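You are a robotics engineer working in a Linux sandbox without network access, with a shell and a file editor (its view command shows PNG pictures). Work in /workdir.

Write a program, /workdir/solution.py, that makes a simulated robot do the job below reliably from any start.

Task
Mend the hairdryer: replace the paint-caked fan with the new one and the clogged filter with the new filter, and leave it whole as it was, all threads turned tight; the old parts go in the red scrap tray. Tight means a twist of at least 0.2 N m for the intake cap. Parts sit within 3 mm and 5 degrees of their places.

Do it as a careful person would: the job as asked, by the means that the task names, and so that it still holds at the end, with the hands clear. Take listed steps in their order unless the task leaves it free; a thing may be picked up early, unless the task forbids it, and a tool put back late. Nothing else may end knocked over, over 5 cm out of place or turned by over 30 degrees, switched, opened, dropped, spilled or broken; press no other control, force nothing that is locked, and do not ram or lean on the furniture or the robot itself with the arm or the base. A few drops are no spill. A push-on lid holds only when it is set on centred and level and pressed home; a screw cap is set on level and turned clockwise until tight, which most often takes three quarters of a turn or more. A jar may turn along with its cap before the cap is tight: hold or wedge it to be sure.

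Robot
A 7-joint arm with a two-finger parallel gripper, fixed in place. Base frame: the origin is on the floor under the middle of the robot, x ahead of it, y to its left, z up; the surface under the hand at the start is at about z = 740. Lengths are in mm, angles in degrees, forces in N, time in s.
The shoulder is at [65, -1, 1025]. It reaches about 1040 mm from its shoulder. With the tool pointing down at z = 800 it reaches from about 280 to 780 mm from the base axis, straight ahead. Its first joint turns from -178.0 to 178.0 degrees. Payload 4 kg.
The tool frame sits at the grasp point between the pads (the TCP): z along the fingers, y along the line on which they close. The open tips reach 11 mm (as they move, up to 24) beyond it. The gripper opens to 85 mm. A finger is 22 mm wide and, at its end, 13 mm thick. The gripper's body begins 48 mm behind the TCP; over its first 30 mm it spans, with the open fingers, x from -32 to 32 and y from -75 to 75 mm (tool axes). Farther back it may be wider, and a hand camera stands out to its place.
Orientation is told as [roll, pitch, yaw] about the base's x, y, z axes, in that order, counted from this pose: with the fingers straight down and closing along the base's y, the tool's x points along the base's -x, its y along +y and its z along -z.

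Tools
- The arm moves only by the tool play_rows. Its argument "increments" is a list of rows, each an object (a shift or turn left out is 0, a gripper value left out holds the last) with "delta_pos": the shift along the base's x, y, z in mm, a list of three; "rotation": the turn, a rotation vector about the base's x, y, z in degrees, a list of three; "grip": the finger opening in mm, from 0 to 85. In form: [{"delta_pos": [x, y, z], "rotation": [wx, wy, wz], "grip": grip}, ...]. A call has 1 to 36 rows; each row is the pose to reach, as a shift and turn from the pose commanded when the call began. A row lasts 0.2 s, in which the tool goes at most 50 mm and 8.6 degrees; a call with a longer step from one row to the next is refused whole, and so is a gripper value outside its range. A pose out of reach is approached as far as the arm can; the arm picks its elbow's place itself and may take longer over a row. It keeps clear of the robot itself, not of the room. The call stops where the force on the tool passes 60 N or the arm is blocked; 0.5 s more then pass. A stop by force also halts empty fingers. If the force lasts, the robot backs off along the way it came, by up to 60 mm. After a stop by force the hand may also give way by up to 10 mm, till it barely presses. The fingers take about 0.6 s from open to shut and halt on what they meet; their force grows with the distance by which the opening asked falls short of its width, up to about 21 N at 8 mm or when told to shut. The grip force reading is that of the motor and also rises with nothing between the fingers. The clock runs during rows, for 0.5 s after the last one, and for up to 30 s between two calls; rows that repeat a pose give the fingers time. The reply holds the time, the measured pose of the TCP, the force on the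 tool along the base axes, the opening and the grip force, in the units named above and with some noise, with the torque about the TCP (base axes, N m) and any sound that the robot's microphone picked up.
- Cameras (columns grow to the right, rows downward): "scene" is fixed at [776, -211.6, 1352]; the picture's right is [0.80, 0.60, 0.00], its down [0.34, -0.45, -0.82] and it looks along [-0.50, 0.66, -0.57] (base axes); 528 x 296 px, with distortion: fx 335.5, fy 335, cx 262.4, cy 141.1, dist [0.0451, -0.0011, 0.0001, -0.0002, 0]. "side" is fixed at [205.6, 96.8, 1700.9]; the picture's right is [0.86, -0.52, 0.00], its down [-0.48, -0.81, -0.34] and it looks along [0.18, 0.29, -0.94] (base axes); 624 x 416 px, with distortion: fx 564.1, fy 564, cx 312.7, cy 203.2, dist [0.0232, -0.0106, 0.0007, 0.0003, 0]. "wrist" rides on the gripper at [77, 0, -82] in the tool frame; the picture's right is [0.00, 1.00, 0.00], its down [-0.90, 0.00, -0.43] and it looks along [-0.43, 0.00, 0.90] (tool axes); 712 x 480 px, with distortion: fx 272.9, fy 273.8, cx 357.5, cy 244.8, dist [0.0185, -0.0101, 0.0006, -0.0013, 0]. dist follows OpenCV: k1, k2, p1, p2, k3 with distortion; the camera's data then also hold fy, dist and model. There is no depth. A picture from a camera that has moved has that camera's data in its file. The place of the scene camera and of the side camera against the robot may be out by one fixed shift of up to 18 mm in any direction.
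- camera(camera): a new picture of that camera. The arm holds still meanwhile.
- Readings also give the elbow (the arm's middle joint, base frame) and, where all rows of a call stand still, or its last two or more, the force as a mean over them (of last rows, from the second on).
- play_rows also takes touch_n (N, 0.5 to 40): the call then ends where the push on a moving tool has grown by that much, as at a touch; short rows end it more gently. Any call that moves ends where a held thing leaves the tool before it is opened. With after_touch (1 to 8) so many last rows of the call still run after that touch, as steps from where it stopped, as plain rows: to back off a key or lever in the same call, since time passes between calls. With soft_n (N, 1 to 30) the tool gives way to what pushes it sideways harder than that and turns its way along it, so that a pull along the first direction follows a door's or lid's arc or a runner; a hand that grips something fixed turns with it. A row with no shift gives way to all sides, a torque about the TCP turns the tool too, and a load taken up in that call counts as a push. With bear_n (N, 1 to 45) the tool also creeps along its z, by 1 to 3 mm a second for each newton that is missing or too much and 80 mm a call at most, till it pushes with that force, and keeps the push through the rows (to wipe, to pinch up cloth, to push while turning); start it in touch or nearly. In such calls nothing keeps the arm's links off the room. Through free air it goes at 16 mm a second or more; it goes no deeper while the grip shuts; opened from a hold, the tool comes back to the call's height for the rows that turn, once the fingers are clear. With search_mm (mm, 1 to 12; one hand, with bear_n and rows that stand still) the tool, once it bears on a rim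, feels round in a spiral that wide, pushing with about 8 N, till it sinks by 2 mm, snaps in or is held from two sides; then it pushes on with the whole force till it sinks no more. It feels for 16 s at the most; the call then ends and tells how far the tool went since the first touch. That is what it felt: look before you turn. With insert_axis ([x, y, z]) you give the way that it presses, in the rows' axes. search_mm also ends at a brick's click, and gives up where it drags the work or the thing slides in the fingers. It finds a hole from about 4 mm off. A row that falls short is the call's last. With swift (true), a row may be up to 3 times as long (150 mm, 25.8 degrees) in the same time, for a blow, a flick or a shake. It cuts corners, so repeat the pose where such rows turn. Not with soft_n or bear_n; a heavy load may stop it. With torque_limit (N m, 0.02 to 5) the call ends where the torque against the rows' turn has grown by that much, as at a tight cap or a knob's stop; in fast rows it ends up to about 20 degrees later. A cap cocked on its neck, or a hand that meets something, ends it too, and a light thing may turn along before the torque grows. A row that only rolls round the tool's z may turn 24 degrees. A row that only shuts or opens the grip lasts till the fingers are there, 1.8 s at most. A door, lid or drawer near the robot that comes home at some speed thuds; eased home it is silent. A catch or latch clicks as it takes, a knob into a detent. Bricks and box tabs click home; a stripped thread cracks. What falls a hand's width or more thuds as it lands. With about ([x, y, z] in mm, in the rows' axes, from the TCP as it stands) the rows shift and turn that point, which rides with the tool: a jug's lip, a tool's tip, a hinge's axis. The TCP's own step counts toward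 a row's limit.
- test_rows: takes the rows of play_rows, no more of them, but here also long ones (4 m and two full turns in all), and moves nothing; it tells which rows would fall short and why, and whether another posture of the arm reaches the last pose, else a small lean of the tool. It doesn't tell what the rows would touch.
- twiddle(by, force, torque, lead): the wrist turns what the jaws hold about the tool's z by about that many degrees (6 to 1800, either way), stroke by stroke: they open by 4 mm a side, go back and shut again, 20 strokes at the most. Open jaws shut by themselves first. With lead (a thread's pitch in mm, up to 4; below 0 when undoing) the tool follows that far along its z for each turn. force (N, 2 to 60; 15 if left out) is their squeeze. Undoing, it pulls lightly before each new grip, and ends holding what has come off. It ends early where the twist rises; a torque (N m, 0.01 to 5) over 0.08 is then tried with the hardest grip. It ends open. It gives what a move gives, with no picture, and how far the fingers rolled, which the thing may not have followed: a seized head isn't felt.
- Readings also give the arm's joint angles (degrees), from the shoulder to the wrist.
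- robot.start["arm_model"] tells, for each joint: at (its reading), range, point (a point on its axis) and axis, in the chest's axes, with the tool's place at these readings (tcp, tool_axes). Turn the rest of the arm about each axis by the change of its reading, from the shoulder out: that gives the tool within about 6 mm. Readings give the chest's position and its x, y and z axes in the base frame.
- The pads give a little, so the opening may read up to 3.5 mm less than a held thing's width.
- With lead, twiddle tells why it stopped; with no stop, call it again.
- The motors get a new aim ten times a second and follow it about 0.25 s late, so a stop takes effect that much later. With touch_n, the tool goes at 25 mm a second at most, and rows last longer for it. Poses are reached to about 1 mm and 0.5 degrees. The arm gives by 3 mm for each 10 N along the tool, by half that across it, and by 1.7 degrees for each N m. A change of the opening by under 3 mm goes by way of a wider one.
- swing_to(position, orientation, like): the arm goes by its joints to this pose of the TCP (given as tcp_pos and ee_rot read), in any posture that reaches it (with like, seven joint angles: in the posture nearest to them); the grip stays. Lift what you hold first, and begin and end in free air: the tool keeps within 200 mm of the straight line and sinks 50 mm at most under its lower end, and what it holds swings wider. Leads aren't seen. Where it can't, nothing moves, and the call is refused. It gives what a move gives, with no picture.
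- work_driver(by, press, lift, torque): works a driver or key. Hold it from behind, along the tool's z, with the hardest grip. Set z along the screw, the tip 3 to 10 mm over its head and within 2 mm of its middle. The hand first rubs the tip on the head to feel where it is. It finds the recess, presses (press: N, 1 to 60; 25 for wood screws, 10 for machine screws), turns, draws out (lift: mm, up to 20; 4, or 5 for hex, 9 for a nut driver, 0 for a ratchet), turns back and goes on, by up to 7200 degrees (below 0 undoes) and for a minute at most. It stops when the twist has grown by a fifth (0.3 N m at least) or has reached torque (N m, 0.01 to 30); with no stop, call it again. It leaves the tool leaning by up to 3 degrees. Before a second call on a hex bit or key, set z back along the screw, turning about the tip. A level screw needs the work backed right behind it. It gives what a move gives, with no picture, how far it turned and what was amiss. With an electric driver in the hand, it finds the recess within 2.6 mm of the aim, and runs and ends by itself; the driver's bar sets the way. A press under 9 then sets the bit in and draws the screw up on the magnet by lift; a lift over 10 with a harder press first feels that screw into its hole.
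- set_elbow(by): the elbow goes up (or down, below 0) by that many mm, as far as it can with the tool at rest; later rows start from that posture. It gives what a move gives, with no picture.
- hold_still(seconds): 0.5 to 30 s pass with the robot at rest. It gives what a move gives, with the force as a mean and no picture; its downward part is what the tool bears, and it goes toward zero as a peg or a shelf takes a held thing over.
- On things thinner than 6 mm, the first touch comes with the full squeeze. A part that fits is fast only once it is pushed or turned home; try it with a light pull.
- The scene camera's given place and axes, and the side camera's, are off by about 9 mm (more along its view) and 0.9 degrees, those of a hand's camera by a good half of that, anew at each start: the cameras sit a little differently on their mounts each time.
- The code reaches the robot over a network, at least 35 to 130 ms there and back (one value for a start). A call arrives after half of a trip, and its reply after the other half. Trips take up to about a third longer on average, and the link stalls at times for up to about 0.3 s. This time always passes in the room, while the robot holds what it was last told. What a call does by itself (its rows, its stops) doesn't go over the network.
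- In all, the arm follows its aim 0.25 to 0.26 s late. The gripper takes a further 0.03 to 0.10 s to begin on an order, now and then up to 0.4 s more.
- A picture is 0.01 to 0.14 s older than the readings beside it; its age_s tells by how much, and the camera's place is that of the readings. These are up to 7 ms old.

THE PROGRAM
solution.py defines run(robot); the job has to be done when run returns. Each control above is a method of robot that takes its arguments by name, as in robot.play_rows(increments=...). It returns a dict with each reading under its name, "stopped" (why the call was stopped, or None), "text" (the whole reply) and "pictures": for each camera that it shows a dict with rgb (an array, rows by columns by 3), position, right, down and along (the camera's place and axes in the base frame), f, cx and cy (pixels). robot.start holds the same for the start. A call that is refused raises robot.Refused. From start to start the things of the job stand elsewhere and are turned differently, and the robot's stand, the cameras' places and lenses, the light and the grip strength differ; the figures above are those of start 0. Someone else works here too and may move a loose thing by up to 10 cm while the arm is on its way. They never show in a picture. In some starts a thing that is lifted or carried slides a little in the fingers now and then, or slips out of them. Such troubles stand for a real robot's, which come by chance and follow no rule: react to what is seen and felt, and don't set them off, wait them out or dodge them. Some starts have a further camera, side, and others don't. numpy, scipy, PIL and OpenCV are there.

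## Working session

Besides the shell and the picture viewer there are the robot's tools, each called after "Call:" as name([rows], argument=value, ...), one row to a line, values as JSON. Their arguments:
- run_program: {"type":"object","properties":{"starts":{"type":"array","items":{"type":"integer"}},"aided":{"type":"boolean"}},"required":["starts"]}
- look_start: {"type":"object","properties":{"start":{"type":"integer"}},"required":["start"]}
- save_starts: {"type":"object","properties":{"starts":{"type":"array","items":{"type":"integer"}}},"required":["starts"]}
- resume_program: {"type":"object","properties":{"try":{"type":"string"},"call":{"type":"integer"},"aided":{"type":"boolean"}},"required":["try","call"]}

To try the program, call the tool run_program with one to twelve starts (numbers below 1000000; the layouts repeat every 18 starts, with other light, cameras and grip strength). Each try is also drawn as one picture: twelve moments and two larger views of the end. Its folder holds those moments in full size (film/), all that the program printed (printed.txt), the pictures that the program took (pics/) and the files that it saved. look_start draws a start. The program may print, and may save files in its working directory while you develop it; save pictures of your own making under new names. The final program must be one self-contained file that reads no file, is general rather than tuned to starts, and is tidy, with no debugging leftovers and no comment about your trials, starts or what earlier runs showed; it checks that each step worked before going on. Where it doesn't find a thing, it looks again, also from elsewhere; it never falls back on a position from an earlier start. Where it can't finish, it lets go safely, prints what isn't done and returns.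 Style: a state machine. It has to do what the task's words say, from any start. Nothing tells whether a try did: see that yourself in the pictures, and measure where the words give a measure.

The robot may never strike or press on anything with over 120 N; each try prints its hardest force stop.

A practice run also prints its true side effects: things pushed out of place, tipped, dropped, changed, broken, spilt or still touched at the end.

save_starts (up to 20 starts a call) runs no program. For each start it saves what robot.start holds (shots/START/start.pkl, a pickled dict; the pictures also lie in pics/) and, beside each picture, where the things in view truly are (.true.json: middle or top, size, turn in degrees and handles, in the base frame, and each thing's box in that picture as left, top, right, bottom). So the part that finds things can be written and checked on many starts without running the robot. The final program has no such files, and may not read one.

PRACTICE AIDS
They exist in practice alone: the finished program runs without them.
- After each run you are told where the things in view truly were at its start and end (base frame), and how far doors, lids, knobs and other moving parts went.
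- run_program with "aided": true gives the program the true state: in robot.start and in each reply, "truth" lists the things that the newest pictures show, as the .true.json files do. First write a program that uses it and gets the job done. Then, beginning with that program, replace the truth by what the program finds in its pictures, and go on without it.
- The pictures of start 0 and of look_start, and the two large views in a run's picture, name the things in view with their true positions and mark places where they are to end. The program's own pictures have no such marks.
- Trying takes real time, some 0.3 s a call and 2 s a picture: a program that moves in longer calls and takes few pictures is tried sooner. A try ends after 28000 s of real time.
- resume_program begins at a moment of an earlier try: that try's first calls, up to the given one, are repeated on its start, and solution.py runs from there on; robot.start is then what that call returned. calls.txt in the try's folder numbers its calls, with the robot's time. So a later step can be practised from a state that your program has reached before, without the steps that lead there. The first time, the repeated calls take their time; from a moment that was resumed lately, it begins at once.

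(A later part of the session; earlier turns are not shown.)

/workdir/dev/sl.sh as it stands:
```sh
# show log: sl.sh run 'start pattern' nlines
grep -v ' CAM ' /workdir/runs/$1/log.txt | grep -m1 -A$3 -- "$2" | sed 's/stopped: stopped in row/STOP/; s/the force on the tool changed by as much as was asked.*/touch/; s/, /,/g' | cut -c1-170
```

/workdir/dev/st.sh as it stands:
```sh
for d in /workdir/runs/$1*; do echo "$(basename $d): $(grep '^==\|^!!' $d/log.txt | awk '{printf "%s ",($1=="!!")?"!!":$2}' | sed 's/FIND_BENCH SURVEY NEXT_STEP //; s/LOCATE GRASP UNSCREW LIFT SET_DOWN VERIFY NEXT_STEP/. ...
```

Call:
run_program(starts=[400,401,402,403,404,405,406,407,408,409,410,411], aided=true)

```text
start 400: the program ran to its end; ended at 336 s after 158 calls; force stops 0; side effects: none; picture: runs/033_start400/film.png
truly, at the start (base frame, mm): new fan middle [223.0, 354.0, 759.0], turned 101.0 degrees; new filter middle [204.0, 587.0, 764.0], turned 114.0 degrees; intake cap middle [309.0, 417.0, 901.0], turned -45.0 degrees; clogged filter middle [309.0, 417.0, 903.0], turned -45.0 degrees; red scrap tray top [465.0, 260.0, 750.0], turned -45.0 degrees; travel hairdryer middle [345.0, 381.0, 833.0], turned -45.0 degrees; iron holder middle [327.0, 398.0, 803.0], turned -45.0 degrees; scrap tray middle [465.0, 260.0, 757.0], turned -45.0 degrees; repair board middle [331.0, 395.0, 743.0], turned -45.0 degrees
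truly, at the end (base frame, mm): new fan middle [309.0, 417.0, 904.0], turned 136.0 degrees; new filter middle [308.0, 417.0, 903.0], turned 117.0 degrees; intake cap middle [308.0, 416.0, 901.0], turned 81.0 degrees; paint-caked fan middle [487.0, 281.0, 763.0], turned -85.0 degrees; clogged filter middle [444.0, 239.0, 768.0], turned -85.0 degrees; red scrap tray top [465.0, 260.0, 750.0], turned -45.0 degrees; scrap tray middle [465.0, 260.0, 757.0], turned -45.0 degrees; travel hairdryer middle [345.0, 381.0, 833.0], turned -44.0 degrees; iron holder middle [327.0, 398.0, 803.0], turned -45.0 degrees; repair board middle [331.0, 395.0, 743.0], turned -45.0 degrees; hairdryer leaflet middle [526.0, 632.0, 873.0], turned -39.0 degrees
The dryer has its new fan and filter, its cap is tight, and the old parts lie in the tray.
calls 158 pics 38 t 335.4 cpu 27

start 401: the program ran to its end; ended at 329 s after 157 calls; force stops 0; side effects: none; picture: runs/033_start401/film.png
truly, at the start (base frame, mm): new fan middle [155.0, 471.0, 757.0], turned -82.0 degrees; new filter middle [349.0, 477.0, 764.0], turned -87.0 degrees; intake cap middle [379.0, 346.0, 901.0], turned -45.0 degrees; clogged filter middle [379.0, 346.0, 903.0], turned -45.0 degrees; red scrap tray top [536.0, 189.0, 750.0], turned -45.0 degrees; travel hairdryer middle [415.0, 310.0, 833.0], turned -45.0 degrees
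truly, at the end (base frame, mm): new fan middle [380.0, 346.0, 904.0], turned -45.0 degrees; new filter middle [380.0, 346.0, 903.0], turned -101.0 degrees; intake cap middle [380.0, 346.0, 901.0], turned 62.0 degrees; paint-caked fan middle [508.0, 161.0, 763.0], turned -90.0 degrees; clogged filter middle [557.0, 211.0, 768.0], turned -67.0 degrees; red scrap tray top [536.0, 189.0, 750.0], turned -45.0 degrees; scrap tray middle [536.0, 189.0, 757.0], turned -45.0 degrees; travel hairdryer middle [416.0, 310.0, 833.0], turned -45.0 degrees; iron holder middle [398.0, 327.0, 803.0], turned -45.0 degrees; repair board middle [402.0, 324.0, 743.0], turned -45.0 degrees; hairdryer leaflet middle [640.0, 498.0, 873.0], turned -56.0 degrees
The dryer has its new fan and filter, its cap is tight, and the old parts lie in the tray.
calls 157 pics 38 t 329.4 cpu 28

start 402: the program ran to its end; ended at 344 s after 164 calls; force stops 0; side effects: none; picture: runs/033_start402/film.png
truly, at the start (base frame, mm): new fan middle [219.0, 359.0, 759.0], turned -127.0 degrees; new filter middle [218.0, 444.0, 764.0], turned 136.0 degrees; intake cap middle [344.0, 382.0, 901.0], turned -45.0 degrees; clogged filter middle [344.0, 382.0, 903.0], turned -45.0 degrees; red scrap tray top [501.0, 225.0, 750.0], turned -45.0 degrees; travel hairdryer middle [380.0, 346.0, 833.0], turned -45.0 degrees; scrap tray middle [501.0, 225.0, 757.0], turned -45.0 degrees
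truly, at the end (base frame, mm): new fan middle [345.0, 381.0, 904.0], turned -104.0 degrees; new filter middle [345.0, 381.0, 903.0], turned 121.0 degrees; intake cap middle [345.0, 381.0, 901.0], turned 46.0 degrees; paint-caked fan middle [480.0, 203.0, 763.0], turned -70.0 degrees; clogged filter middle [523.0, 246.0, 768.0], turned -69.0 degrees; red scrap tray top [501.0, 225.0, 750.0], turned -45.0 degrees; scrap tray middle [501.0, 225.0, 757.0], turned -45.0 degrees; travel hairdryer middle [381.0, 346.0, 833.0], turned -45.0 degrees; iron holder middle [363.0, 363.0, 803.0], turned -45.0 degrees; repair board middle [366.0, 359.0, 743.0], turned -45.0 degrees
The dryer has its new fan and filter, its cap is tight, and the old parts lie in the tray.
calls 164 pics 38 t 343.9 cpu 26

start 403: the program ran to its end; ended at 1129 s after 280 calls; force stops 0; side effects: td fan on the floor; picture: runs/033_start403/film.png
truly, at the start (base frame, mm): new fan middle [146.0, 441.0, 759.0], turned -9.0 degrees; new filter middle [272.0, 530.0, 764.0], turned -150.0 degrees; intake cap middle [309.0, 417.0, 901.0], turned -45.0 degrees; clogged filter middle [309.0, 417.0, 903.0], turned -45.0 degrees; red scrap tray top [465.0, 260.0, 750.0], turned -45.0 degrees; travel hairdryer middle [345.0, 381.0, 833.0], turned -45.0 degrees; iron holder middle [327.0, 398.0, 803.0], turned -45.0 degrees; repair board middle [331.0, 395.0, 743.0], turned -45.0 degrees
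truly, at the end (base frame, mm): new fan middle [158.0, 373.0, 13.0], turned -20.0 degrees; new filter middle [277.0, 539.0, 764.0], turned -147.0 degrees; intake cap middle [159.0, 543.0, 770.0], turned -85.0 degrees; paint-caked fan middle [486.0, 281.0, 763.0], turned -85.0 degrees; clogged filter middle [443.0, 239.0, 768.0], turned -85.0 degrees; red scrap tray top [465.0, 260.0, 750.0], turned -45.0 degrees
Trouble in ALIGN: the new fan has left the fingers
Trouble in SET_DOWN: a move was stopped: stopped in row 24: the held thing left the tool; the commanded pose is now the measured one
Trouble in SEARCH: the new fan was not found
Trouble in SEARCH: the new fan was not found
Trouble in SEARCH: the new fan was not found
Trouble in SEARCH: the new fan was not found
Trouble in SEARCH: the new fan was not found
Trouble in SEARCH: the new fan was not found
Not done: the intake cap was not seen fitted; the new filter was not seen fitted; the new fan was not seen fitted
calls 280 pics 88 t 1129.1 cpu 628

start 404: the program ran to its end; ended at 334 s after 164 calls; force stops 0; side effects: none; picture: runs/033_start404/film.png
truly, at the start (base frame, mm): new fan middle [245.0, 411.0, 759.0], turned -52.0 degrees; new filter middle [174.0, 458.0, 764.0], turned -63.0 degrees; intake cap middle [344.0, 452.0, 901.0], turned -45.0 degrees; clogged filter middle [344.0, 452.0, 903.0], turned -45.0 degrees; red scrap tray top [501.0, 296.0, 750.0], turned -45.0 degrees; scrap tray middle [501.0, 296.0, 757.0], turned -45.0 degrees; travel hairdryer middle [380.0, 416.0, 833.0], turned -45.0 degrees
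truly, at the end (base frame, mm): new fan middle [344.0, 451.0, 904.0], turned -45.0 degrees; new filter middle [344.0, 452.0, 903.0], turned -100.0 degrees; intake cap middle [344.0, 452.0, 901.0], turned 56.0 degrees; paint-caked fan middle [522.0, 317.0, 763.0], turned -69.0 degrees; clogged filter middle [480.0, 274.0, 768.0], turned -69.0 degrees; red scrap tray top [501.0, 296.0, 750.0], turned -45.0 degrees; scrap tray middle [501.0, 296.0, 757.0], turned -45.0 degrees; travel hairdryer middle [380.0, 417.0, 833.0], turned -44.0 degrees; iron holder middle [363.0, 433.0, 803.0], turned -45.0 degrees; repair board middle [366.0, 430.0, 743.0], turned -45.0 degrees; hairdryer leaflet middle [618.0, 600.0, 873.0], turned -40.0 degrees
The dryer has its new fan and filter, its cap is tight, and the old parts lie in the tray.
calls 164 pics 38 t 334.0 cpu 33

start 405: the program ran to its end; ended at 398 s after 181 calls; force stops 0; side effects: none; picture: runs/033_start405/film.png
truly, at the start (base frame, mm): new fan middle [381.0, 561.0, 759.0], turned 156.0 degrees; new filter middle [296.0, 484.0, 764.0], turned -1.0 degrees; intake cap middle [415.0, 452.0, 901.0], turned -45.0 degrees; clogged filter middle [415.0, 452.0, 903.0], turned -45.0 degrees; red scrap tray top [571.0, 296.0, 750.0], turned -45.0 degrees; travel hairdryer middle [451.0, 416.0, 833.0], turned -45.0 degrees; iron holder middle [433.0, 433.0, 803.0], turned -45.0 degrees; repair board middle [437.0, 430.0, 743.0], turned -45.0 degrees
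truly, at the end (base frame, mm): new fan middle [415.0, 452.0, 904.0], turned 135.0 degrees; new filter middle [415.0, 452.0, 903.0], turned -17.0 degrees; intake cap middle [415.0, 452.0, 901.0], turned 67.0 degrees; paint-caked fan middle [592.0, 317.0, 763.0], turned -56.0 degrees; clogged filter middle [550.0, 274.0, 768.0], turned 146.0 degrees; red scrap tray top [571.0, 296.0, 750.0], turned -45.0 degrees; scrap tray middle [571.0, 296.0, 757.0], turned -45.0 degrees; travel hairdryer middle [451.0, 416.0, 833.0], turned -45.0 degrees; iron holder middle [433.0, 434.0, 803.0], turned -45.0 degrees; repair board middle [437.0, 430.0, 743.0], turned -45.0 degrees; hairdryer leaflet middle [622.0, 671.0, 873.0], turned -36.0 degrees
Trouble in SET_DOWN: a careful move was stopped: stopped in row 1: the held thing left the tool; the commanded pose is now the measured one
The dryer has its new fan and filter, its cap is tight, and the old parts lie in the tray.
calls 181 pics 42 t 398.1 cpu 50

start 406: the program ran to its end; ended at 334 s after 161 calls; force stops 0; side effects: none; picture: runs/033_start406/film.png
truly, at the start (base frame, mm): new fan middle [268.0, 467.0, 759.0], turned 145.0 degrees; new filter middle [282.0, 543.0, 762.0], turned -51.0 degrees; intake cap middle [450.0, 346.0, 901.0], turned -45.0 degrees; clogged filter middle [450.0, 346.0, 903.0], turned -45.0 degrees; red scrap tray top [607.0, 189.0, 750.0], turned -45.0 degrees
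truly, at the end (base frame, mm): new fan middle [451.0, 346.0, 904.0], turned 135.0 degrees; new filter middle [451.0, 346.0, 903.0], turned -67.0 degrees; intake cap middle [451.0, 346.0, 901.0], turned 26.0 degrees; paint-caked fan middle [628.0, 210.0, 763.0], turned -68.0 degrees; clogged filter middle [586.0, 168.0, 768.0], turned -55.0 degrees; red scrap tray top [607.0, 190.0, 750.0], turned -45.0 degrees; scrap tray middle [607.0, 190.0, 757.0], turned -45.0 degrees; travel hairdryer middle [486.0, 310.0, 833.0], turned -45.0 degrees; iron holder middle [469.0, 327.0, 803.0], turned -45.0 degrees; repair board middle [472.0, 324.0, 743.0], turned -45.0 degrees; hairdryer leaflet middle [662.0, 502.0, 873.0], turned -39.0 degrees
The dryer has its new fan and filter, its cap is tight, and the old parts lie in the tray.
calls 161 pics 38 t 333.8 cpu 34

start 407: the program ran to its end; ended at 313 s after 156 calls; force stops 0; side effects: none; picture: runs/033_start407/film.png
truly, at the start (base frame, mm): new fan middle [211.0, 600.0, 757.0], turned -66.0 degrees; new filter middle [290.0, 622.0, 764.0], turned 83.0 degrees; intake cap middle [450.0, 488.0, 901.0], turned -45.0 degrees; clogged filter middle [450.0, 488.0, 903.0], turned -45.0 degrees; red scrap tray top [607.0, 331.0, 750.0], turned -45.0 degrees; travel hairdryer middle [486.0, 452.0, 833.0], turned -45.0 degrees
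truly, at the end (base frame, mm): new fan middle [450.0, 487.0, 904.0], turned -104.0 degrees; new filter middle [449.0, 487.0, 903.0], turned 70.0 degrees; intake cap middle [449.0, 487.0, 901.0], turned -58.0 degrees; paint-caked fan middle [587.0, 310.0, 763.0], turned -90.0 degrees; clogged filter middle [628.0, 352.0, 768.0], turned -130.0 degrees; red scrap tray top [607.0, 331.0, 750.0], turned -45.0 degrees; scrap tray middle [607.0, 331.0, 757.0], turned -45.0 degrees; travel hairdryer middle [486.0, 452.0, 833.0], turned -44.0 degrees; iron holder middle [469.0, 469.0, 803.0], turned -45.0 degrees; repair board middle [472.0, 465.0, 743.0], turned -45.0 degrees; hairdryer leaflet middle [713.0, 620.0, 873.0], turned -45.0 degrees
The dryer has its new fan and filter, its cap is tight, and the old parts lie in the tray.
calls 156 pics 38 t 312.6 cpu 31

start 408: the program ran to its end; ended at 398 s after 190 calls; force stops 0; side effects: none; picture: runs/033_start408/film.png
truly, at the start (base frame, mm): new fan middle [342.0, 651.0, 759.0], turned 142.0 degrees; new filter middle [395.0, 585.0, 764.0], turned -113.0 degrees; intake cap middle [450.0, 488.0, 901.0], turned -45.0 degrees; clogged filter middle [450.0, 488.0, 903.0], turned -45.0 degrees; red scrap tray top [607.0, 331.0, 750.0], turned -45.0 degrees; travel hairdryer middle [486.0, 452.0, 833.0], turned -45.0 degrees
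truly, at the end (base frame, mm): new fan middle [450.0, 487.0, 904.0], turned 136.0 degrees; new filter middle [450.0, 487.0, 903.0], turned -114.0 degrees; intake cap middle [450.0, 487.0, 901.0], turned 120.0 degrees; paint-caked fan middle [586.0, 310.0, 763.0], turned -90.0 degrees; clogged filter middle [627.0, 352.0, 768.0], turned -129.0 degrees; red scrap tray top [607.0, 331.0, 750.0], turned -45.0 degrees; scrap tray middle [607.0, 331.0, 757.0], turned -45.0 degrees; travel hairdryer middle [486.0, 452.0, 833.0], turned -44.0 degrees; iron holder middle [469.0, 469.0, 803.0], turned -45.0 degrees; repair board middle [472.0, 465.0, 743.0], turned -45.0 degrees; hairdryer leaflet middle [745.0, 636.0, 873.0], turned -49.0 degrees
Trouble in LOCATE: the new filter is not where it was
Trouble in LOCATE: the new filter is not where it was
The dryer has its new fan and filter, its cap is tight, and the old parts lie in the tray.
calls 190 pics 47 t 398.1 cpu 61

start 409: the program ran to its end; ended at 317 s after 161 calls; force stops 0; side effects: none; picture: runs/033_start409/film.png
truly, at the start (base frame, mm): new fan middle [309.0, 554.0, 757.0], turned -33.0 degrees; new filter middle [446.0, 520.0, 764.0], turned 41.0 degrees; intake cap middle [521.0, 417.0, 901.0], turned -45.0 degrees; clogged filter middle [521.0, 417.0, 903.0], turned -45.0 degrees; red scrap tray top [677.0, 260.0, 750.0], turned -45.0 degrees; travel hairdryer middle [557.0, 381.0, 833.0], turned -45.0 degrees
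truly, at the end (base frame, mm): new fan middle [520.0, 416.0, 904.0], turned -46.0 degrees; new filter middle [520.0, 416.0, 903.0], turned 22.0 degrees; intake cap middle [520.0, 416.0, 901.0], turned -43.0 degrees; paint-caked fan middle [657.0, 240.0, 763.0], turned -82.0 degrees; clogged filter middle [699.0, 281.0, 768.0], turned -129.0 degrees; red scrap tray top [677.0, 260.0, 750.0], turned -45.0 degrees; scrap tray middle [677.0, 260.0, 757.0], turned -45.0 degrees; travel hairdryer middle [557.0, 381.0, 833.0], turned -44.0 degrees; iron holder middle [539.0, 398.0, 803.0], turned -45.0 degrees; repair board middle [543.0, 395.0, 743.0], turned -45.0 degrees
The dryer has its new fan and filter, its cap is tight, and the old parts lie in the tray.
calls 161 pics 38 t 317.1 cpu 28

start 410: the program ran to its end; ended at 350 s after 176 calls; force stops 0; side effects: none; picture: runs/033_start410/film.png
truly, at the start (base frame, mm): new fan middle [543.0, 378.0, 759.0], turned -55.0 degrees; new filter middle [492.0, 441.0, 764.0], turned 129.0 degrees; intake cap middle [450.0, 346.0, 901.0], turned -45.0 degrees; clogged filter middle [450.0, 346.0, 903.0], turned -45.0 degrees; red scrap tray top [607.0, 189.0, 750.0], turned -45.0 degrees
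truly, at the end (base frame, mm): new fan middle [451.0, 346.0, 904.0], turned -45.0 degrees; new filter middle [451.0, 345.0, 903.0], turned 114.0 degrees; intake cap middle [451.0, 346.0, 901.0], turned 71.0 degrees; paint-caked fan middle [586.0, 168.0, 763.0], turned -70.0 degrees; clogged filter middle [628.0, 211.0, 768.0], turned -70.0 degrees; red scrap tray top [607.0, 189.0, 750.0], turned -45.0 degrees; scrap tray middle [607.0, 189.0, 757.0], turned -45.0 degrees; travel hairdryer middle [486.0, 310.0, 833.0], turned -45.0 degrees; iron holder middle [469.0, 327.0, 803.0], turned -45.0 degrees; repair board middle [472.0, 324.0, 743.0], turned -45.0 degrees; hairdryer leaflet middle [654.0, 569.0, 873.0], turned -45.0 degrees
The dryer has its new fan and filter, its cap is tight, and the old parts lie in the tray.
calls 176 pics 38 t 349.9 cpu 27

start 411: the program ran to its end; ended at 380 s after 194 calls; force stops 0; side effects: none; picture: runs/033_start411/film.png
truly, at the start (base frame, mm): new fan middle [316.0, 392.0, 759.0], turned 139.0 degrees; new filter middle [277.0, 454.0, 764.0], turned -165.0 degrees; intake cap middle [450.0, 417.0, 901.0], turned -45.0 degrees; clogged filter middle [450.0, 417.0, 903.0], turned -45.0 degrees; red scrap tray top [607.0, 260.0, 750.0], turned -45.0 degrees; scrap tray middle [607.0, 260.0, 757.0], turned -45.0 degrees; travel hairdryer middle [486.0, 381.0, 833.0], turned -45.0 degrees
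truly, at the end (base frame, mm): new fan middle [451.0, 418.0, 904.0], turned 135.0 degrees; new filter middle [451.0, 418.0, 903.0], turned 180.0 degrees; intake cap middle [451.0, 418.0, 901.0], turned 66.0 degrees; paint-caked fan middle [592.0, 231.0, 763.0], turned -56.0 degrees; clogged filter middle [627.0, 281.0, 768.0], turned -66.0 degrees; red scrap tray top [607.0, 260.0, 750.0], turned -45.0 degrees; scrap tray middle [607.0, 260.0, 757.0], turned -45.0 degrees; travel hairdryer middle [486.0, 381.0, 833.0], turned -45.0 degrees; iron holder middle [469.0, 398.0, 803.0], turned -45.0 degrees; repair board middle [472.0, 395.0, 743.0], turned -45.0 degrees; hairdryer leaflet middle [670.0, 620.0, 873.0], turned -41.0 degrees
The dryer has its new fan and filter, its cap is tight, and the old parts lie in the tray.
calls 194 pics 41 t 379.8 cpu 34
```

```bash
cd /workdir; sh dev/sl.sh 033_start403 '== LOCATE new fan' 50; echo; sh dev/st.sh 033
```

```text
== LOCATE new fan call 64 cpu 16
65 play [6] t=169.3 p=[486.1,283.0,967.3] r=[0.1,-0.1,79.8] F=[0.2,0.3,-0.6] w=23.5 j4=79.7 j7=-126.5 
66 play [11] t=172.2 p=[142.7,438.1,967.9] r=[-0.8,-0.3,126.3] F=[-1.1,-0.1,0.8] w=36.4 j4=93.7 j7=-133.8 
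    fit follow new fan v1 0.95 54 [146.7 441.  758.5] tilt 1.2/150 ch [ 0.8  0.4 -0.2 -1.2 -0.9  0.4] TRUE [146.0,440.0,759.0] 0
== GRASP new fan call 67 cpu 17
68 play [1] t=173.6 p=[143.7,438.6,968.4] r=[-0.6,1.0,126.7] F=[0.0,-0.1,-0.4] w=36.4 j4=92.4 j7=-134.1 
69 play [4] t=175.0 p=[146.3,440.7,830.1] r=[-0.6,1.1,126.7] F=[-0.7,-1.4,-0.7] w=36.4 j4=103.0 j7=-134.4 
    fit follow new fan v1 0.95 92 [148.9 442.4 758.6] tilt 0.4/114 ch [1.9 1.6 0.1 0.1 0.9 0.1] TRUE [166.0,462.0,759.0] 0
    fit follow new fan v2 0.69 147 [148.8 442.4 758.5] tilt 0.5/84 ch [-0.1  0.  -0.1 -0.2  0.2  0.1] TRUE [166.0,462.0,759.0] 0
71 play [1] t=176.8 p=[148.3,441.8,819.5] r=[0.2,0.5,126.8] F=[0.1,0.6,0.1] w=36.4 j4=102.9 j7=-133.0 
72 play {'n': 8,'touch_n': 5} t=179.0 p=[146.2,441.9,781.6] r=[0.2,0.5,126.7] F=[-0.8,-0.4,-1.1] w=36.4 j4=104.5 j7=-133.1 
73 play [1] t=179.9 p=[147.3,441.6,783.5] r=[0.6,0.3,126.8] F=[0.3,-0.5,-0.7] w=36.4 j4=104.3 j7=-132.5 
    fit follow new fan v1 0.00 108 [148.8 442.4 758.5] tilt 0.5/84 ch [-0.   0.   0.   0.   0.  -1.6] TRUE [199.0,500.0,759.0] 0
== LOCATE new fan call 74 cpu 18
75 play [8] t=182.7 p=[148.4,441.6,968.0] r=[0.4,0.3,126.8] F=[0.2,-0.3,0.9] w=36.4 j4=91.4 j7=-132.5 
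76 play [1] t=183.4 p=[147.2,442.6,966.8] r=[0.5,0.3,126.8] F=[0.6,0.7,0.8] w=36.4 j4=91.3 j7=-132.7 
    fit follow new fan v1 0.00 55 [148.8 442.4 758.5] tilt 0.5/84 ch [-0.  0.  0.  0.  0.  0.] TRUE [199.0,500.0,759.0] 0
    fit find_standing new fan v1 0.90 52 [199.6 500.6 757.9] tilt 0.1/-37 ch [ -0.9   2.9   0.1   0.1   0.1 -13.4] TRUE [199.0,500.0,759.0] 0
== LOCATE new fan call 77 cpu 20
78 play [20] t=189.6 p=[189.4,491.3,968.3] r=[-0.1,-0.2,-74.8] F=[-0.4,-0.6,0.1] w=36.4 j4=78.6 j7=11.9 
79 play [4] t=191.0 p=[197.0,499.7,968.3] r=[0.1,0.0,-43.1] F=[-0.3,0.5,-0.1] w=36.4 j4=76.6 j7=40.6 
    fit follow new fan v1 0.95 54 [201.  500.9 757.9] tilt 1.1/-51 ch [ 1.3  0.6 -0.1  0.6  0.7 -0.3] TRUE [199.0,500.0,759.0] 0
== GRASP new fan call 80 cpu 20
81 play [1] t=192.5 p=[198.8,499.9,968.0] r=[0.2,1.1,-43.8] F=[0.8,0.6,0.3] w=36.4 j4=77.2 j7=40.6 
82 play [4] t=193.9 p=[199.6,501.0,830.5] r=[0.1,1.1,-43.7] F=[-0.4,-0.1,0.0] w=36.4 j4=88.0 j7=35.1 
    fit follow new fan v1 0.78 88 [200.4 501.1 757.9] tilt 0.3/-134 ch [-0.6  0.   0.1 -0.4 -1.   0.1] TRUE [199.0,500.0,759.0] 0
    fit follow new fan v2 0.83 141 [200.7 500.9 757.3] tilt 0.2/169 ch [ 0.4 -0.1 -0.6 -0.2 -0.1 -0.1] TRUE [199.0,500.0,759.0] 0
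84 play [1] t=195.7 p=[199.5,501.1,819.2] r=[0.0,0.1,-43.3] F=[-1.2,0.2,-0.6] w=36.4 j4=87.9 j7=34.6 
85 play {'n': 8,'touch_n': 5} t=197.9 p=[198.1,500.1,781.9] r=[0.0,0.0,-43.3] F=[0.3,-0.2,0.8] w=36.4 j4=89.5 j7=32.8 
86 play [1] t=198.7 p=[200.4,500.4,782.2] r=[0.4,-0.3,-43.8] F=[0.1,0.1,0.5] w=36.4 j4=89.6 j7=32.1 
    fit follow new fan v1 0.50 111 [200.6 501.  757.3] tilt 0.2/-131 ch [-0.1  0.1  0.   0.2  0.1 -1.3] TRUE [199.0,500.0,759.0] 0
88 play [1] t=200.1 p=[200.3,500.4,782.3] r=[0.4,-0.3,-43.8] F=[0.14,-0.21,0.2] w=14.0 j4=89.6 j7=32.1 
== LIFT new fan call 88 cpu 22
89 play [3] t=201.3 p=[201.2,500.3,812.3] r=[0.4,-0.3,-43.8] F=[0.1,0.1,-0.7] w=14.0 j4=88.4 j7=32.8 
== CARRY new fan call 89 cpu 22
90 play [8] t=203.5 p=[198.8,499.1,998.8] r=[0.3,-0.3,-43.7] F=[-0.3,0.6,-0.4] w=14.0 j4=73.1 j7=41.5 
91 play [4] t=204.9 p=[308.4,415.5,997.8] r=[-0.6,1.6,-73.1] F=[0.4,-0.3,1.0] w=0.0 j4=81.3 j7=31.8 heard: thud
== ALIGN new fan call 91 cpu 22
!!  Trouble('the new fan has left the fingers')
== RECOVER new fan call 92 cpu 22
93 hold {'seconds': 1.0} t=206.6 p=[308.0,415.9,997.5] r=[-0.6,1.4,-73.0] F=[0.24,0.0,0.05] w=0.0 j4=81.2 j7=31.8 
94 play [1] t=207.8 p=[308.0,415.9,997.5] r=[-0.6,1.4,-73.0] F=[0.03,0.16,0.1] w=24.2 j4=81.2 j7=31.8 
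== NEXT_STEP new fan call 94 cpu 22
== SEARCH new fan call 94 cpu 22
95 play [7] t=209.8 p=[248.2,312.9,1040.9] r=[0.2,0.2,-121.8] F=[0.2,-1.2,-0.6] w=85.4 j4=97.3 j7=-7.7 
    fit fit_on_seat new fan v1 0.08 105 [307.  418.8 903.2] tilt 1.9/-53 ch [-1.5  0.1  0.5  0.   0.2 -0.3] TRUE [244.0,504.0,759.0] 123
    fit find_on_dryer new fan v1 0.15 105 [311.  413.6 907.5] tilt 5.6/121 ch [ 4.8 -0.8  0.1 -1.1 -7.2 -9.1] TRUE [244.0,504.0,759.0] 123
    fit stance new fan v1 0.82 54 [244.9 504.4 759. ] tilt 123.6/-38 ch [  0.1  -3.    1.9   2.    0.3 -43.9] TRUE [244.0,504.0,759.0] 123
97 play [14] t=223.4 p=[271.3,472.7,968.2] r=[0.4,0.0,129.7] F=[0.0,-0.3,-0.2] w=85.4 j4=77.0 j7=-120.3 
98 play [3] t=224.6 p=[273.2,474.0,863.6] r=[0.3,-0.1,129.9] F=[-0.9,0.5,-0.4] w=85.4 j4=85.9 j7=-120.9 
100 play [5] t=226.3 p=[270.0,473.8,967.5] r=[0.3,-0.1,129.9] F=[-0.2,-0.4,0.0] w=85.4 j4=77.2 j7=-119.8 

033_start400: . . . + + + end 
033_start401: . . . + + + end 
033_start402: . . . + + + end 
033_start403: . . . LOCATE GRASP LOCATE LGL CARRY ALIGN !! RECOVER > SEARCH > LGL CARRY SET_DOWN VERIFY > SEARCH > LGL CARRY SET_DOWN !! RECOVER > SEARCH !! RECOVER > SEARCH !! RECOVER > SEARCH !! RECOVER > SEARCH !! RECOVER > SEARCH !! RECOVER > SEARCH !! GIVE_UP REPORT 
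033_start404: . . . + + + end 
033_start405: LOCATE GRASP UNSCREW LIFT SET_DOWN !! RECOVER > SEARCH > . . + LGL CARRY ALIGN LOWER LOWER VERIFY > + end 
033_start406: . . . + + + end 
033_start407: . . . + + + end 
033_start408: . . . + LOCATE !! RECOVER > SEARCH > LOCATE !! RECOVER > SEARCH > LOCATE > LGL CARRY ALIGN LOWER LOWER VERIFY > + end 
033_start409: . . . + + + end 
033_start410: . . . + + + end 
033_start411: . . . + LGL CARRY ALIGN LOWER ALIGN LOWER VERIFY > + end 
```

```bash
cd /workdir; grep -v " CAM " runs/033_start403/log.txt | sed -n '/^100 play/,/== SEARCH new fan call 1[5-9]/p' | sed 's/stopped: stopped in row/STOP/; s/the force on the tool changed by as much as was asked.*/touch/; s/, /,/g' | cut -c1-190 | head -120
```

```text
100 play [5] t=226.3 p=[270.0,473.8,967.5] r=[0.3,-0.1,129.9] F=[-0.2,-0.4,0.0] w=85.4 j4=77.2 j7=-119.8 
101 play [16] t=230.1 p=[257.6,549.2,967.7] r=[0.1,-0.2,-110.0] F=[0.4,0.7,-0.4] w=85.4 j4=59.7 j7=-15.7 
102 play [3] t=231.3 p=[259.8,549.4,867.1] r=[0.1,-0.2,-110.2] F=[-0.1,-0.2,0.9] w=85.4 j4=69.1 j7=-18.4 
104 play [5] t=233.0 p=[256.3,549.2,970.3] r=[0.0,-0.1,-110.2] F=[0.4,-0.7,-0.2] w=85.4 j4=59.6 j7=-15.8 
105 play [15] t=236.6 p=[198.8,499.4,969.1] r=[0.1,-0.2,9.7] F=[0.4,0.3,0.3] w=85.4 j4=76.3 j7=83.5 
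106 play [3] t=238.0 p=[197.7,497.2,865.0] r=[0.0,-0.2,9.8] F=[0.0,-1.1,-0.3] w=85.4 j4=86.0 j7=77.8 
    fit stance new fan v3 0.67 142 [244.6 505.4 759.7] tilt 123.1/-37 ch [-0.6 -2.4  0.4  0.2 -7.  15.2] TRUE [244.0,504.0,759.0] 123
    fit stance new fan v3 0.06 65 [265.5 480.5 764.7] tilt 89.9/-180 ch [ 0.2 -0.3 -0.  -0.2 -0.1 -0.3] TRUE [244.0,504.0,759.0] 123
    fit stance new fan v3 0.68 144 [244.7 505.4 759.8] tilt 121.8/-36 ch [ -0.2   0.   -0.1  30.1   3.6 -21.4] TRUE [244.0,504.0,759.0] 123
    fit find_near new fan v3 0.68 143 [244.7 505.4 759.7] tilt 122.0/-37 ch [ 0.  -0.   0.   0.3  0.5 -0.6] TRUE [244.0,504.0,759.0] 123
== NEXT_STEP new fan call 107 cpu 56
== LOCATE new fan call 107 cpu 56
108 play [5] t=263.9 p=[198.4,498.2,969.1] r=[0.1,-0.2,9.8] F=[-0.1,-0.2,-0.9] w=85.4 j4=76.6 j7=83.8 
109 play [18] t=268.1 p=[240.5,506.5,969.0] r=[-0.1,-0.2,-126.4] F=[-0.2,-0.4,-0.7] w=52.3 j4=71.9 j7=-31.3 
    fit follow new fan v1 0.80 54 [245.4 505.  760. ] tilt 122.0/-38 ch [-0.5 -0.4  0.5  1.1  1.3 -1.9] TRUE [244.0,504.0,759.0] 123
== GRASP new fan call 110 cpu 56
111 play [1] t=269.6 p=[240.4,506.3,968.6] r=[-0.1,-0.2,-128.1] F=[0.2,1.9,-0.4] w=52.3 j4=71.9 j7=-32.8 
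112 play [5] t=272.0 p=[243.0,508.0,822.4] r=[-0.1,-0.2,-128.1] F=[0.5,0.0,-0.3] w=52.3 j4=83.1 j7=-37.1 
    fit follow new fan v1 0.77 103 [245.1 504.7 759.2] tilt 122.0/-37 ch [ 0.7  0.2  0.4 -0.4 -0.5  0.8] TRUE [244.0,504.0,759.0] 123
    fit follow new fan v2 0.77 154 [245.2 504.7 759.2] tilt 122.0/-38 ch [-0.   0.  -0.   0.1  0.1 -0.1] TRUE [244.0,504.0,759.0] 123
114 play [1] t=274.4 p=[240.8,507.5,811.8] r=[0.0,-0.3,-127.6] F=[0.6,0.6,-0.2] w=52.3 j4=83.8 j7=-37.2 
115 play {'n': 8,'touch_n': 5} t=276.6 p=[240.2,505.3,773.0] r=[0.0,-0.3,-127.5] F=[0.4,-0.1,0.1] w=52.3 j4=85.5 j7=-38.9 
116 play [1] t=277.4 p=[241.4,505.3,772.4] r=[0.3,0.1,-127.5] F=[0.2,0.3,-0.4] w=52.3 j4=85.8 j7=-39.3 
117 play [1] t=278.3 p=[243.0,506.3,773.4] r=[0.0,-0.2,-127.6] F=[-1.4,-0.4,0.2] w=52.3 j4=85.3 j7=-38.7 
118 play [1] t=279.1 p=[241.7,505.1,772.0] r=[0.0,-0.2,-127.5] F=[0.2,-0.6,-0.5] w=52.3 j4=85.6 j7=-38.8 
    fit follow new fan v1 0.58 134 [245.2 504.9 759.2] tilt 122.2/-38 ch [-0.1  0.2 -0.1 -0.1  0.2 -0.6] TRUE [244.0,504.0,759.0] 123
120 play [1] t=281.4 p=[242.1,505.7,772.2] r=[-0.2,0.3,-127.6] F=[-0.26,-0.09,0.1] w=24.9 j4=86.2 j7=-39.1 
== LIFT new fan call 120 cpu 58
121 play [3] t=282.6 p=[242.0,505.7,801.6] r=[-0.2,0.3,-127.6] F=[0.0,-0.6,-0.2] w=24.9 j4=85.2 j7=-37.9 
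== CARRY new fan call 121 cpu 58
== SET_DOWN new fan call 121 cpu 58
122 play [8] t=285.7 p=[241.6,504.6,999.9] r=[-0.2,0.3,-127.6] F=[-0.1,0.7,-0.2] w=24.9 j4=69.1 j7=-31.6 
123 play [23] t=290.9 p=[145.4,441.9,1016.0] r=[0.5,-48.4,-0.3] F=[0.2,0.6,0.4] w=24.9 j4=93.6 j7=40.6 
    fit look_with_part new fan v1 0.14 91 [ 155.4  441.8 1009. ] tilt 110.3/65 ch [-0.9 -0.8 -1.4  0.   0.  -0.4] TRUE [148.0,442.0,1013.0] 89
    fit look_with_part new fan v1 0.19 99 [ 151.1  441.7 1013.5] tilt 102.8/62 ch [ -1.4  -0.9  -7.6  -1.5 -14.3  -0.1] TRUE [148.0,442.0,1013.0] 89
    fit look_with_part new fan v1 0.28 77 [ 179.   442.1 1002.1] tilt 115.2/70 ch [ 0.6 -0.6  8.9  0.3 10.4 -1.3] TRUE [148.0,442.0,1013.0] 89
    fit follow intake cap v1 0.87 138 [159.4 544.6 770.5] tilt 0.7/-17 ch [ 1.3  0.4  0.1  0.5 -0.2 -0. ] TRUE [159.0,543.0,770.0] 0
    fit follow new filter v1 0.31 173 [275.5 538.  765.7] tilt 13.7/-156 ch [ 2.2  7.5  1.2  1.  -7.4 -0. ] TRUE [277.0,539.0,764.0] 0
    fit find_standing new filter v1 0.35 63 [374.5 317.5 763.7] tilt 7.3/-163 ch [ 1.6  4.8  0.   2.1 -7.   0. ] TRUE [277.0,539.0,764.0] 0
    fit find_standing new filter v1 0.35 161 [284.1 541.5 763.4] tilt 3.9/148 ch [-6.4 -3.7 -0.4 -2.  -3.3 -0. ] TRUE [277.0,539.0,764.0] 0
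    fit find_standing new filter v1 0.36 77 [486.6 -81.7 764. ] tilt 3.0/-22 ch [-1.3 -4.5  0.3  1.1  2.8  0. ] TRUE [277.0,539.0,764.0] 0
    fit find_standing new filter v1 0.32 63 [472.6 531.5 764.1] tilt 9.3/59 ch [ 4.6 -1.3  0.4 -7.9  4.8 -0. ] TRUE [277.0,539.0,764.0] 0
125 play [5] t=298.0 p=[146.4,438.8,1015.4] r=[0.4,-48.1,19.8] F=[0.0,0.6,0.2] w=24.9 j4=108.9 j7=47.9 
126 play [9] t=300.4 p=[146.7,437.1,815.8] r=[0.3,-48.1,19.8] F=[0.0,-1.0,-0.7] w=24.9 j4=118.6 j7=16.1 
127 play {'n': 7,'touch_n': 3} t=302.4 p=[145.6,438.0,780.2] r=[0.3,-48.0,19.8] F=[0.3,-0.5,0.2] w=24.9 j4=118.1 j7=11.8 
128 play {'n': 13,'touch_n': 2.5} t=304.4 p=[145.9,439.2,770.1] r=[0.3,-48.0,19.8] F=[0.5,-0.1,1.2] w=24.9 j4=117.8 j7=10.9 stopped in row 7: touch
129 play [1] t=305.4 p=[145.9,439.1,770.1] r=[0.3,-48.0,19.8] F=[0.02,-0.11,0.22] w=44.8 j4=117.8 j7=10.9 
130 play [4] t=306.8 p=[145.6,438.7,814.1] r=[0.3,-48.0,19.8] F=[0.0,-0.1,-1.0] w=44.8 j4=118.4 j7=16.2 
== VERIFY new fan call 130 cpu 64
== NEXT_STEP new fan call 131 cpu 64
== SEARCH new fan call 131 cpu 64
132 play [7] t=309.1 p=[146.8,439.4,984.7] r=[0.4,-48.0,19.7] F=[0.1,-0.2,-0.7] w=44.8 j4=111.4 j7=42.8 
133 play [12] t=312.1 p=[184.4,449.6,1040.7] r=[0.2,-0.2,-15.9] F=[0.0,-0.1,0.2] w=84.8 j4=78.5 j7=65.9 
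    fit fit_on_seat new fan v1 0.08 50 [307.8 417.7 901.8] tilt 1.8/-53 ch [-0.2 -0.2 -0.8  0.   0.1 -0.7] TRUE [143.0,446.0,759.0] 123
    fit find_on_dryer new fan v1 0.15 58 [314.8 421.4 915.1] tilt 5.0/52 ch [  1.9   7.5   1.5  -4.6  -3.5 -28.2] TRUE [143.0,446.0,759.0] 123
    fit stance new fan v1 0.78 45 [145.  446.  759.8] tilt 122.9/104 ch [ -1.7  -0.9   3.4 -26.2   2.1  -3.6] TRUE [143.0,446.0,759.0] 123
135 play [20] t=331.6 p=[176.9,421.9,986.8] r=[0.0,-0.2,-173.3] F=[-0.1,-0.5,-0.8] w=84.8 j4=91.6 j7=-75.2 
136 play [6] t=333.4 p=[175.8,413.5,968.1] r=[0.0,-0.3,139.0] F=[0.9,1.0,0.2] w=84.8 j4=95.8 j7=-118.6 
137 play [3] t=334.6 p=[174.3,414.0,865.5] r=[0.2,-0.3,139.1] F=[0.2,-0.5,0.8] w=84.8 j4=104.8 j7=-120.1 
139 play [5] t=336.5 p=[175.0,412.3,969.7] r=[0.0,-0.3,139.1] F=[0.2,0.2,-0.9] w=84.8 j4=95.9 j7=-119.0 
140 play [15] t=340.1 p=[149.9,485.6,968.8] r=[0.4,-0.2,-100.6] F=[1.0,0.5,-0.4] w=84.8 j4=81.8 j7=-17.5 
141 play [3] t=341.3 p=[148.6,484.5,867.8] r=[0.4,-0.2,-100.8] F=[-0.1,0.1,0.9] w=84.8 j4=90.9 j7=-22.6 
143 play [5] t=343.1 p=[150.9,485.9,969.4] r=[0.3,-0.1,-100.8] F=[0.0,-1.0,-0.8] w=84.8 j4=81.7 j7=-17.7 
144 play [16] t=346.9 p=[100.3,426.1,967.7] r=[0.4,-0.3,19.1] F=[0.6,1.3,0.3] w=84.8 j4=95.2 j7=78.1 
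145 play [3] t=348.1 p=[98.5,426.2,866.2] r=[0.1,-0.2,19.4] F=[0.1,0.1,-0.7] w=84.8 j4=104.0 j7=70.7 
    fit stance new fan v3 0.77 202 [143.9 445.6 758.9] tilt 122.8/105 ch [ -1.4   0.    2.7 -27.3  -3.5  -5.2] TRUE [143.0,446.0,759.0] 123
    fit stance new fan v3 0.09 199 [167.2 463.6 762.4] tilt 107.2/-6 ch [ -1.8  -1.6  -2.4   4.7 -22.9   3.9] TRUE [143.0,446.0,759.0] 123
    fit stance new fan v3 0.77 203 [143.9 445.6 758.9] tilt 122.8/105 ch [ 0.5  0.   0.4  1.2 -7.5 16.4] TRUE [143.0,446.0,759.0] 123
    fit find_near new fan v3 0.77 200 [143.9 445.6 758.9] tilt 122.6/105 ch [-0.1 -0.  -0.  -0.  -0.2  0.1] TRUE [143.0,446.0,759.0] 123
== NEXT_STEP new fan call 146 cpu 101
== LOCATE new fan call 146 cpu 101
147 play [5] t=371.7 p=[98.2,427.4,968.5] r=[0.2,-0.2,19.4] F=[1.0,-0.4,0.9] w=84.8 j4=94.8 j7=78.3 
148 play [23] t=376.9 p=[123.6,439.2,975.8] r=[19.6,-8.4,-140.4] F=[1.8,0.0,0.3] w=60.2 j4=71.6 j7=-56.7 
149 play [17] t=380.9 p=[141.1,447.1,979.8] r=[-2.4,36.3,103.5] F=[-0.4,0.1,0.4] w=60.2 j4=54.9 j7=-157.4 
    fit follow new fan v1 0.75 44 [144.1 445.4 758.9] tilt 122.8/105 ch [ 0.1 -0.3 -0.2  0.3 -0.   0.2] TRUE [143.0,446.0,759.0] 123
== GRASP new fan call 150 cpu 101
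151 play [1] t=381.9 p=[141.6,447.2,979.9] r=[-2.4,36.3,103.1] F=[0.2,0.2,0.2] w=60.2 j4=54.6 j7=-157.5 
152 play [5] t=383.5 p=[142.0,449.2,821.9] r=[0.1,39.9,104.6] F=[-0.5,-0.1,-0.4] w=60.2 j4=58.9 j7=-160.1 
    fit follow new fan v1 0.82 94 [143.6 445.9 759.8] tilt 123.2/105 ch [-1.   0.7  0.  -0.3  0.4  0.1] TRUE [143.0,446.0,759.0] 123
    fit follow new fan v2 0.76 138 [143.6 445.9 760.1] tilt 123.1/106 ch [-0.2  0.  -0.2 -0.3  0.   0. ] TRUE [143.0,446.0,759.0] 123
154 play [1] t=384.8 p=[139.6,448.8,812.2] r=[0.2,39.7,105.7] F=[-1.6,0.0,0.3] w=60.2 j4=59.6 j7=-159.8 
155 play {'n': 8,'touch_n': 5} t=387.0 p=[141.0,447.9,773.9] r=[0.1,39.7,105.7] F=[-0.2,0.4,-0.9] w=60.2 j4=60.2 j7=-160.3 
156 play [1] t=387.8 p=[141.9,447.5,773.3] r=[0.2,40.3,105.7] F=[0.2,0.6,-0.9] w=60.2 j4=59.5 j7=-160.2 
    fit follow new fan v1 0.85 132 [143.9 445.6 759.7] tilt 123.2/105 ch [ 0.5 -0.3 -0.1  0.4 -0.  -0.2] TRUE [143.0,446.0,759.0] 123
158 play [1] t=389.8 p=[142.0,447.7,773.3] r=[0.2,40.2,105.7] F=[0.12,-0.18,0.08] w=39.9 j4=59.5 j7=-160.2 
== LIFT new fan call 158 cpu 102
159 play [3] t=391.0 p=[142.1,446.3,801.8] r=[0.2,40.2,105.7] F=[-0.4,-0.4,-0.2] w=39.9 j4=60.0 j7=-159.6 
== CARRY new fan call 159 cpu 102
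== SET_DOWN new fan call 159 cpu 102
160 play [9] t=393.8 p=[140.9,446.7,1010.8] r=[-4.1,32.8,103.2] F=[0.1,-0.4,0.6] w=39.9 j4=55.8 j7=-157.8 
161 play [27] t=399.0 p=[141.2,441.1,1012.5] r=[31.7,5.2,-114.5] F=[0.0,-0.7,0.7] w=0.0 j4=83.0 j7=-49.0 heard: thud,thud | stopped in row 24: the held thing left the tool; the commanded pos
!!  Trouble('a move was STOP 24: the held thing left the tool; the commanded pose is now the measured one')
== RECOVER new fan call 161 cpu 102
162 hold {'seconds': 1.0} t=400.6 p=[141.6,441.5,1012.4] r=[31.8,5.2,-114.5] F=[-0.25,0.24,0.13] w=0.0 j4=82.9 j7=-49.0 heard: thud
163 play [1] t=401.8 p=[141.6,441.5,1012.4] r=[31.8,5.2,-114.5] F=[0.04,-0.38,0.18] w=48.0 j4=82.9 j7=-49.0 
== NEXT_STEP new fan call 163 cpu 102
== SEARCH new fan call 163 cpu 102
```

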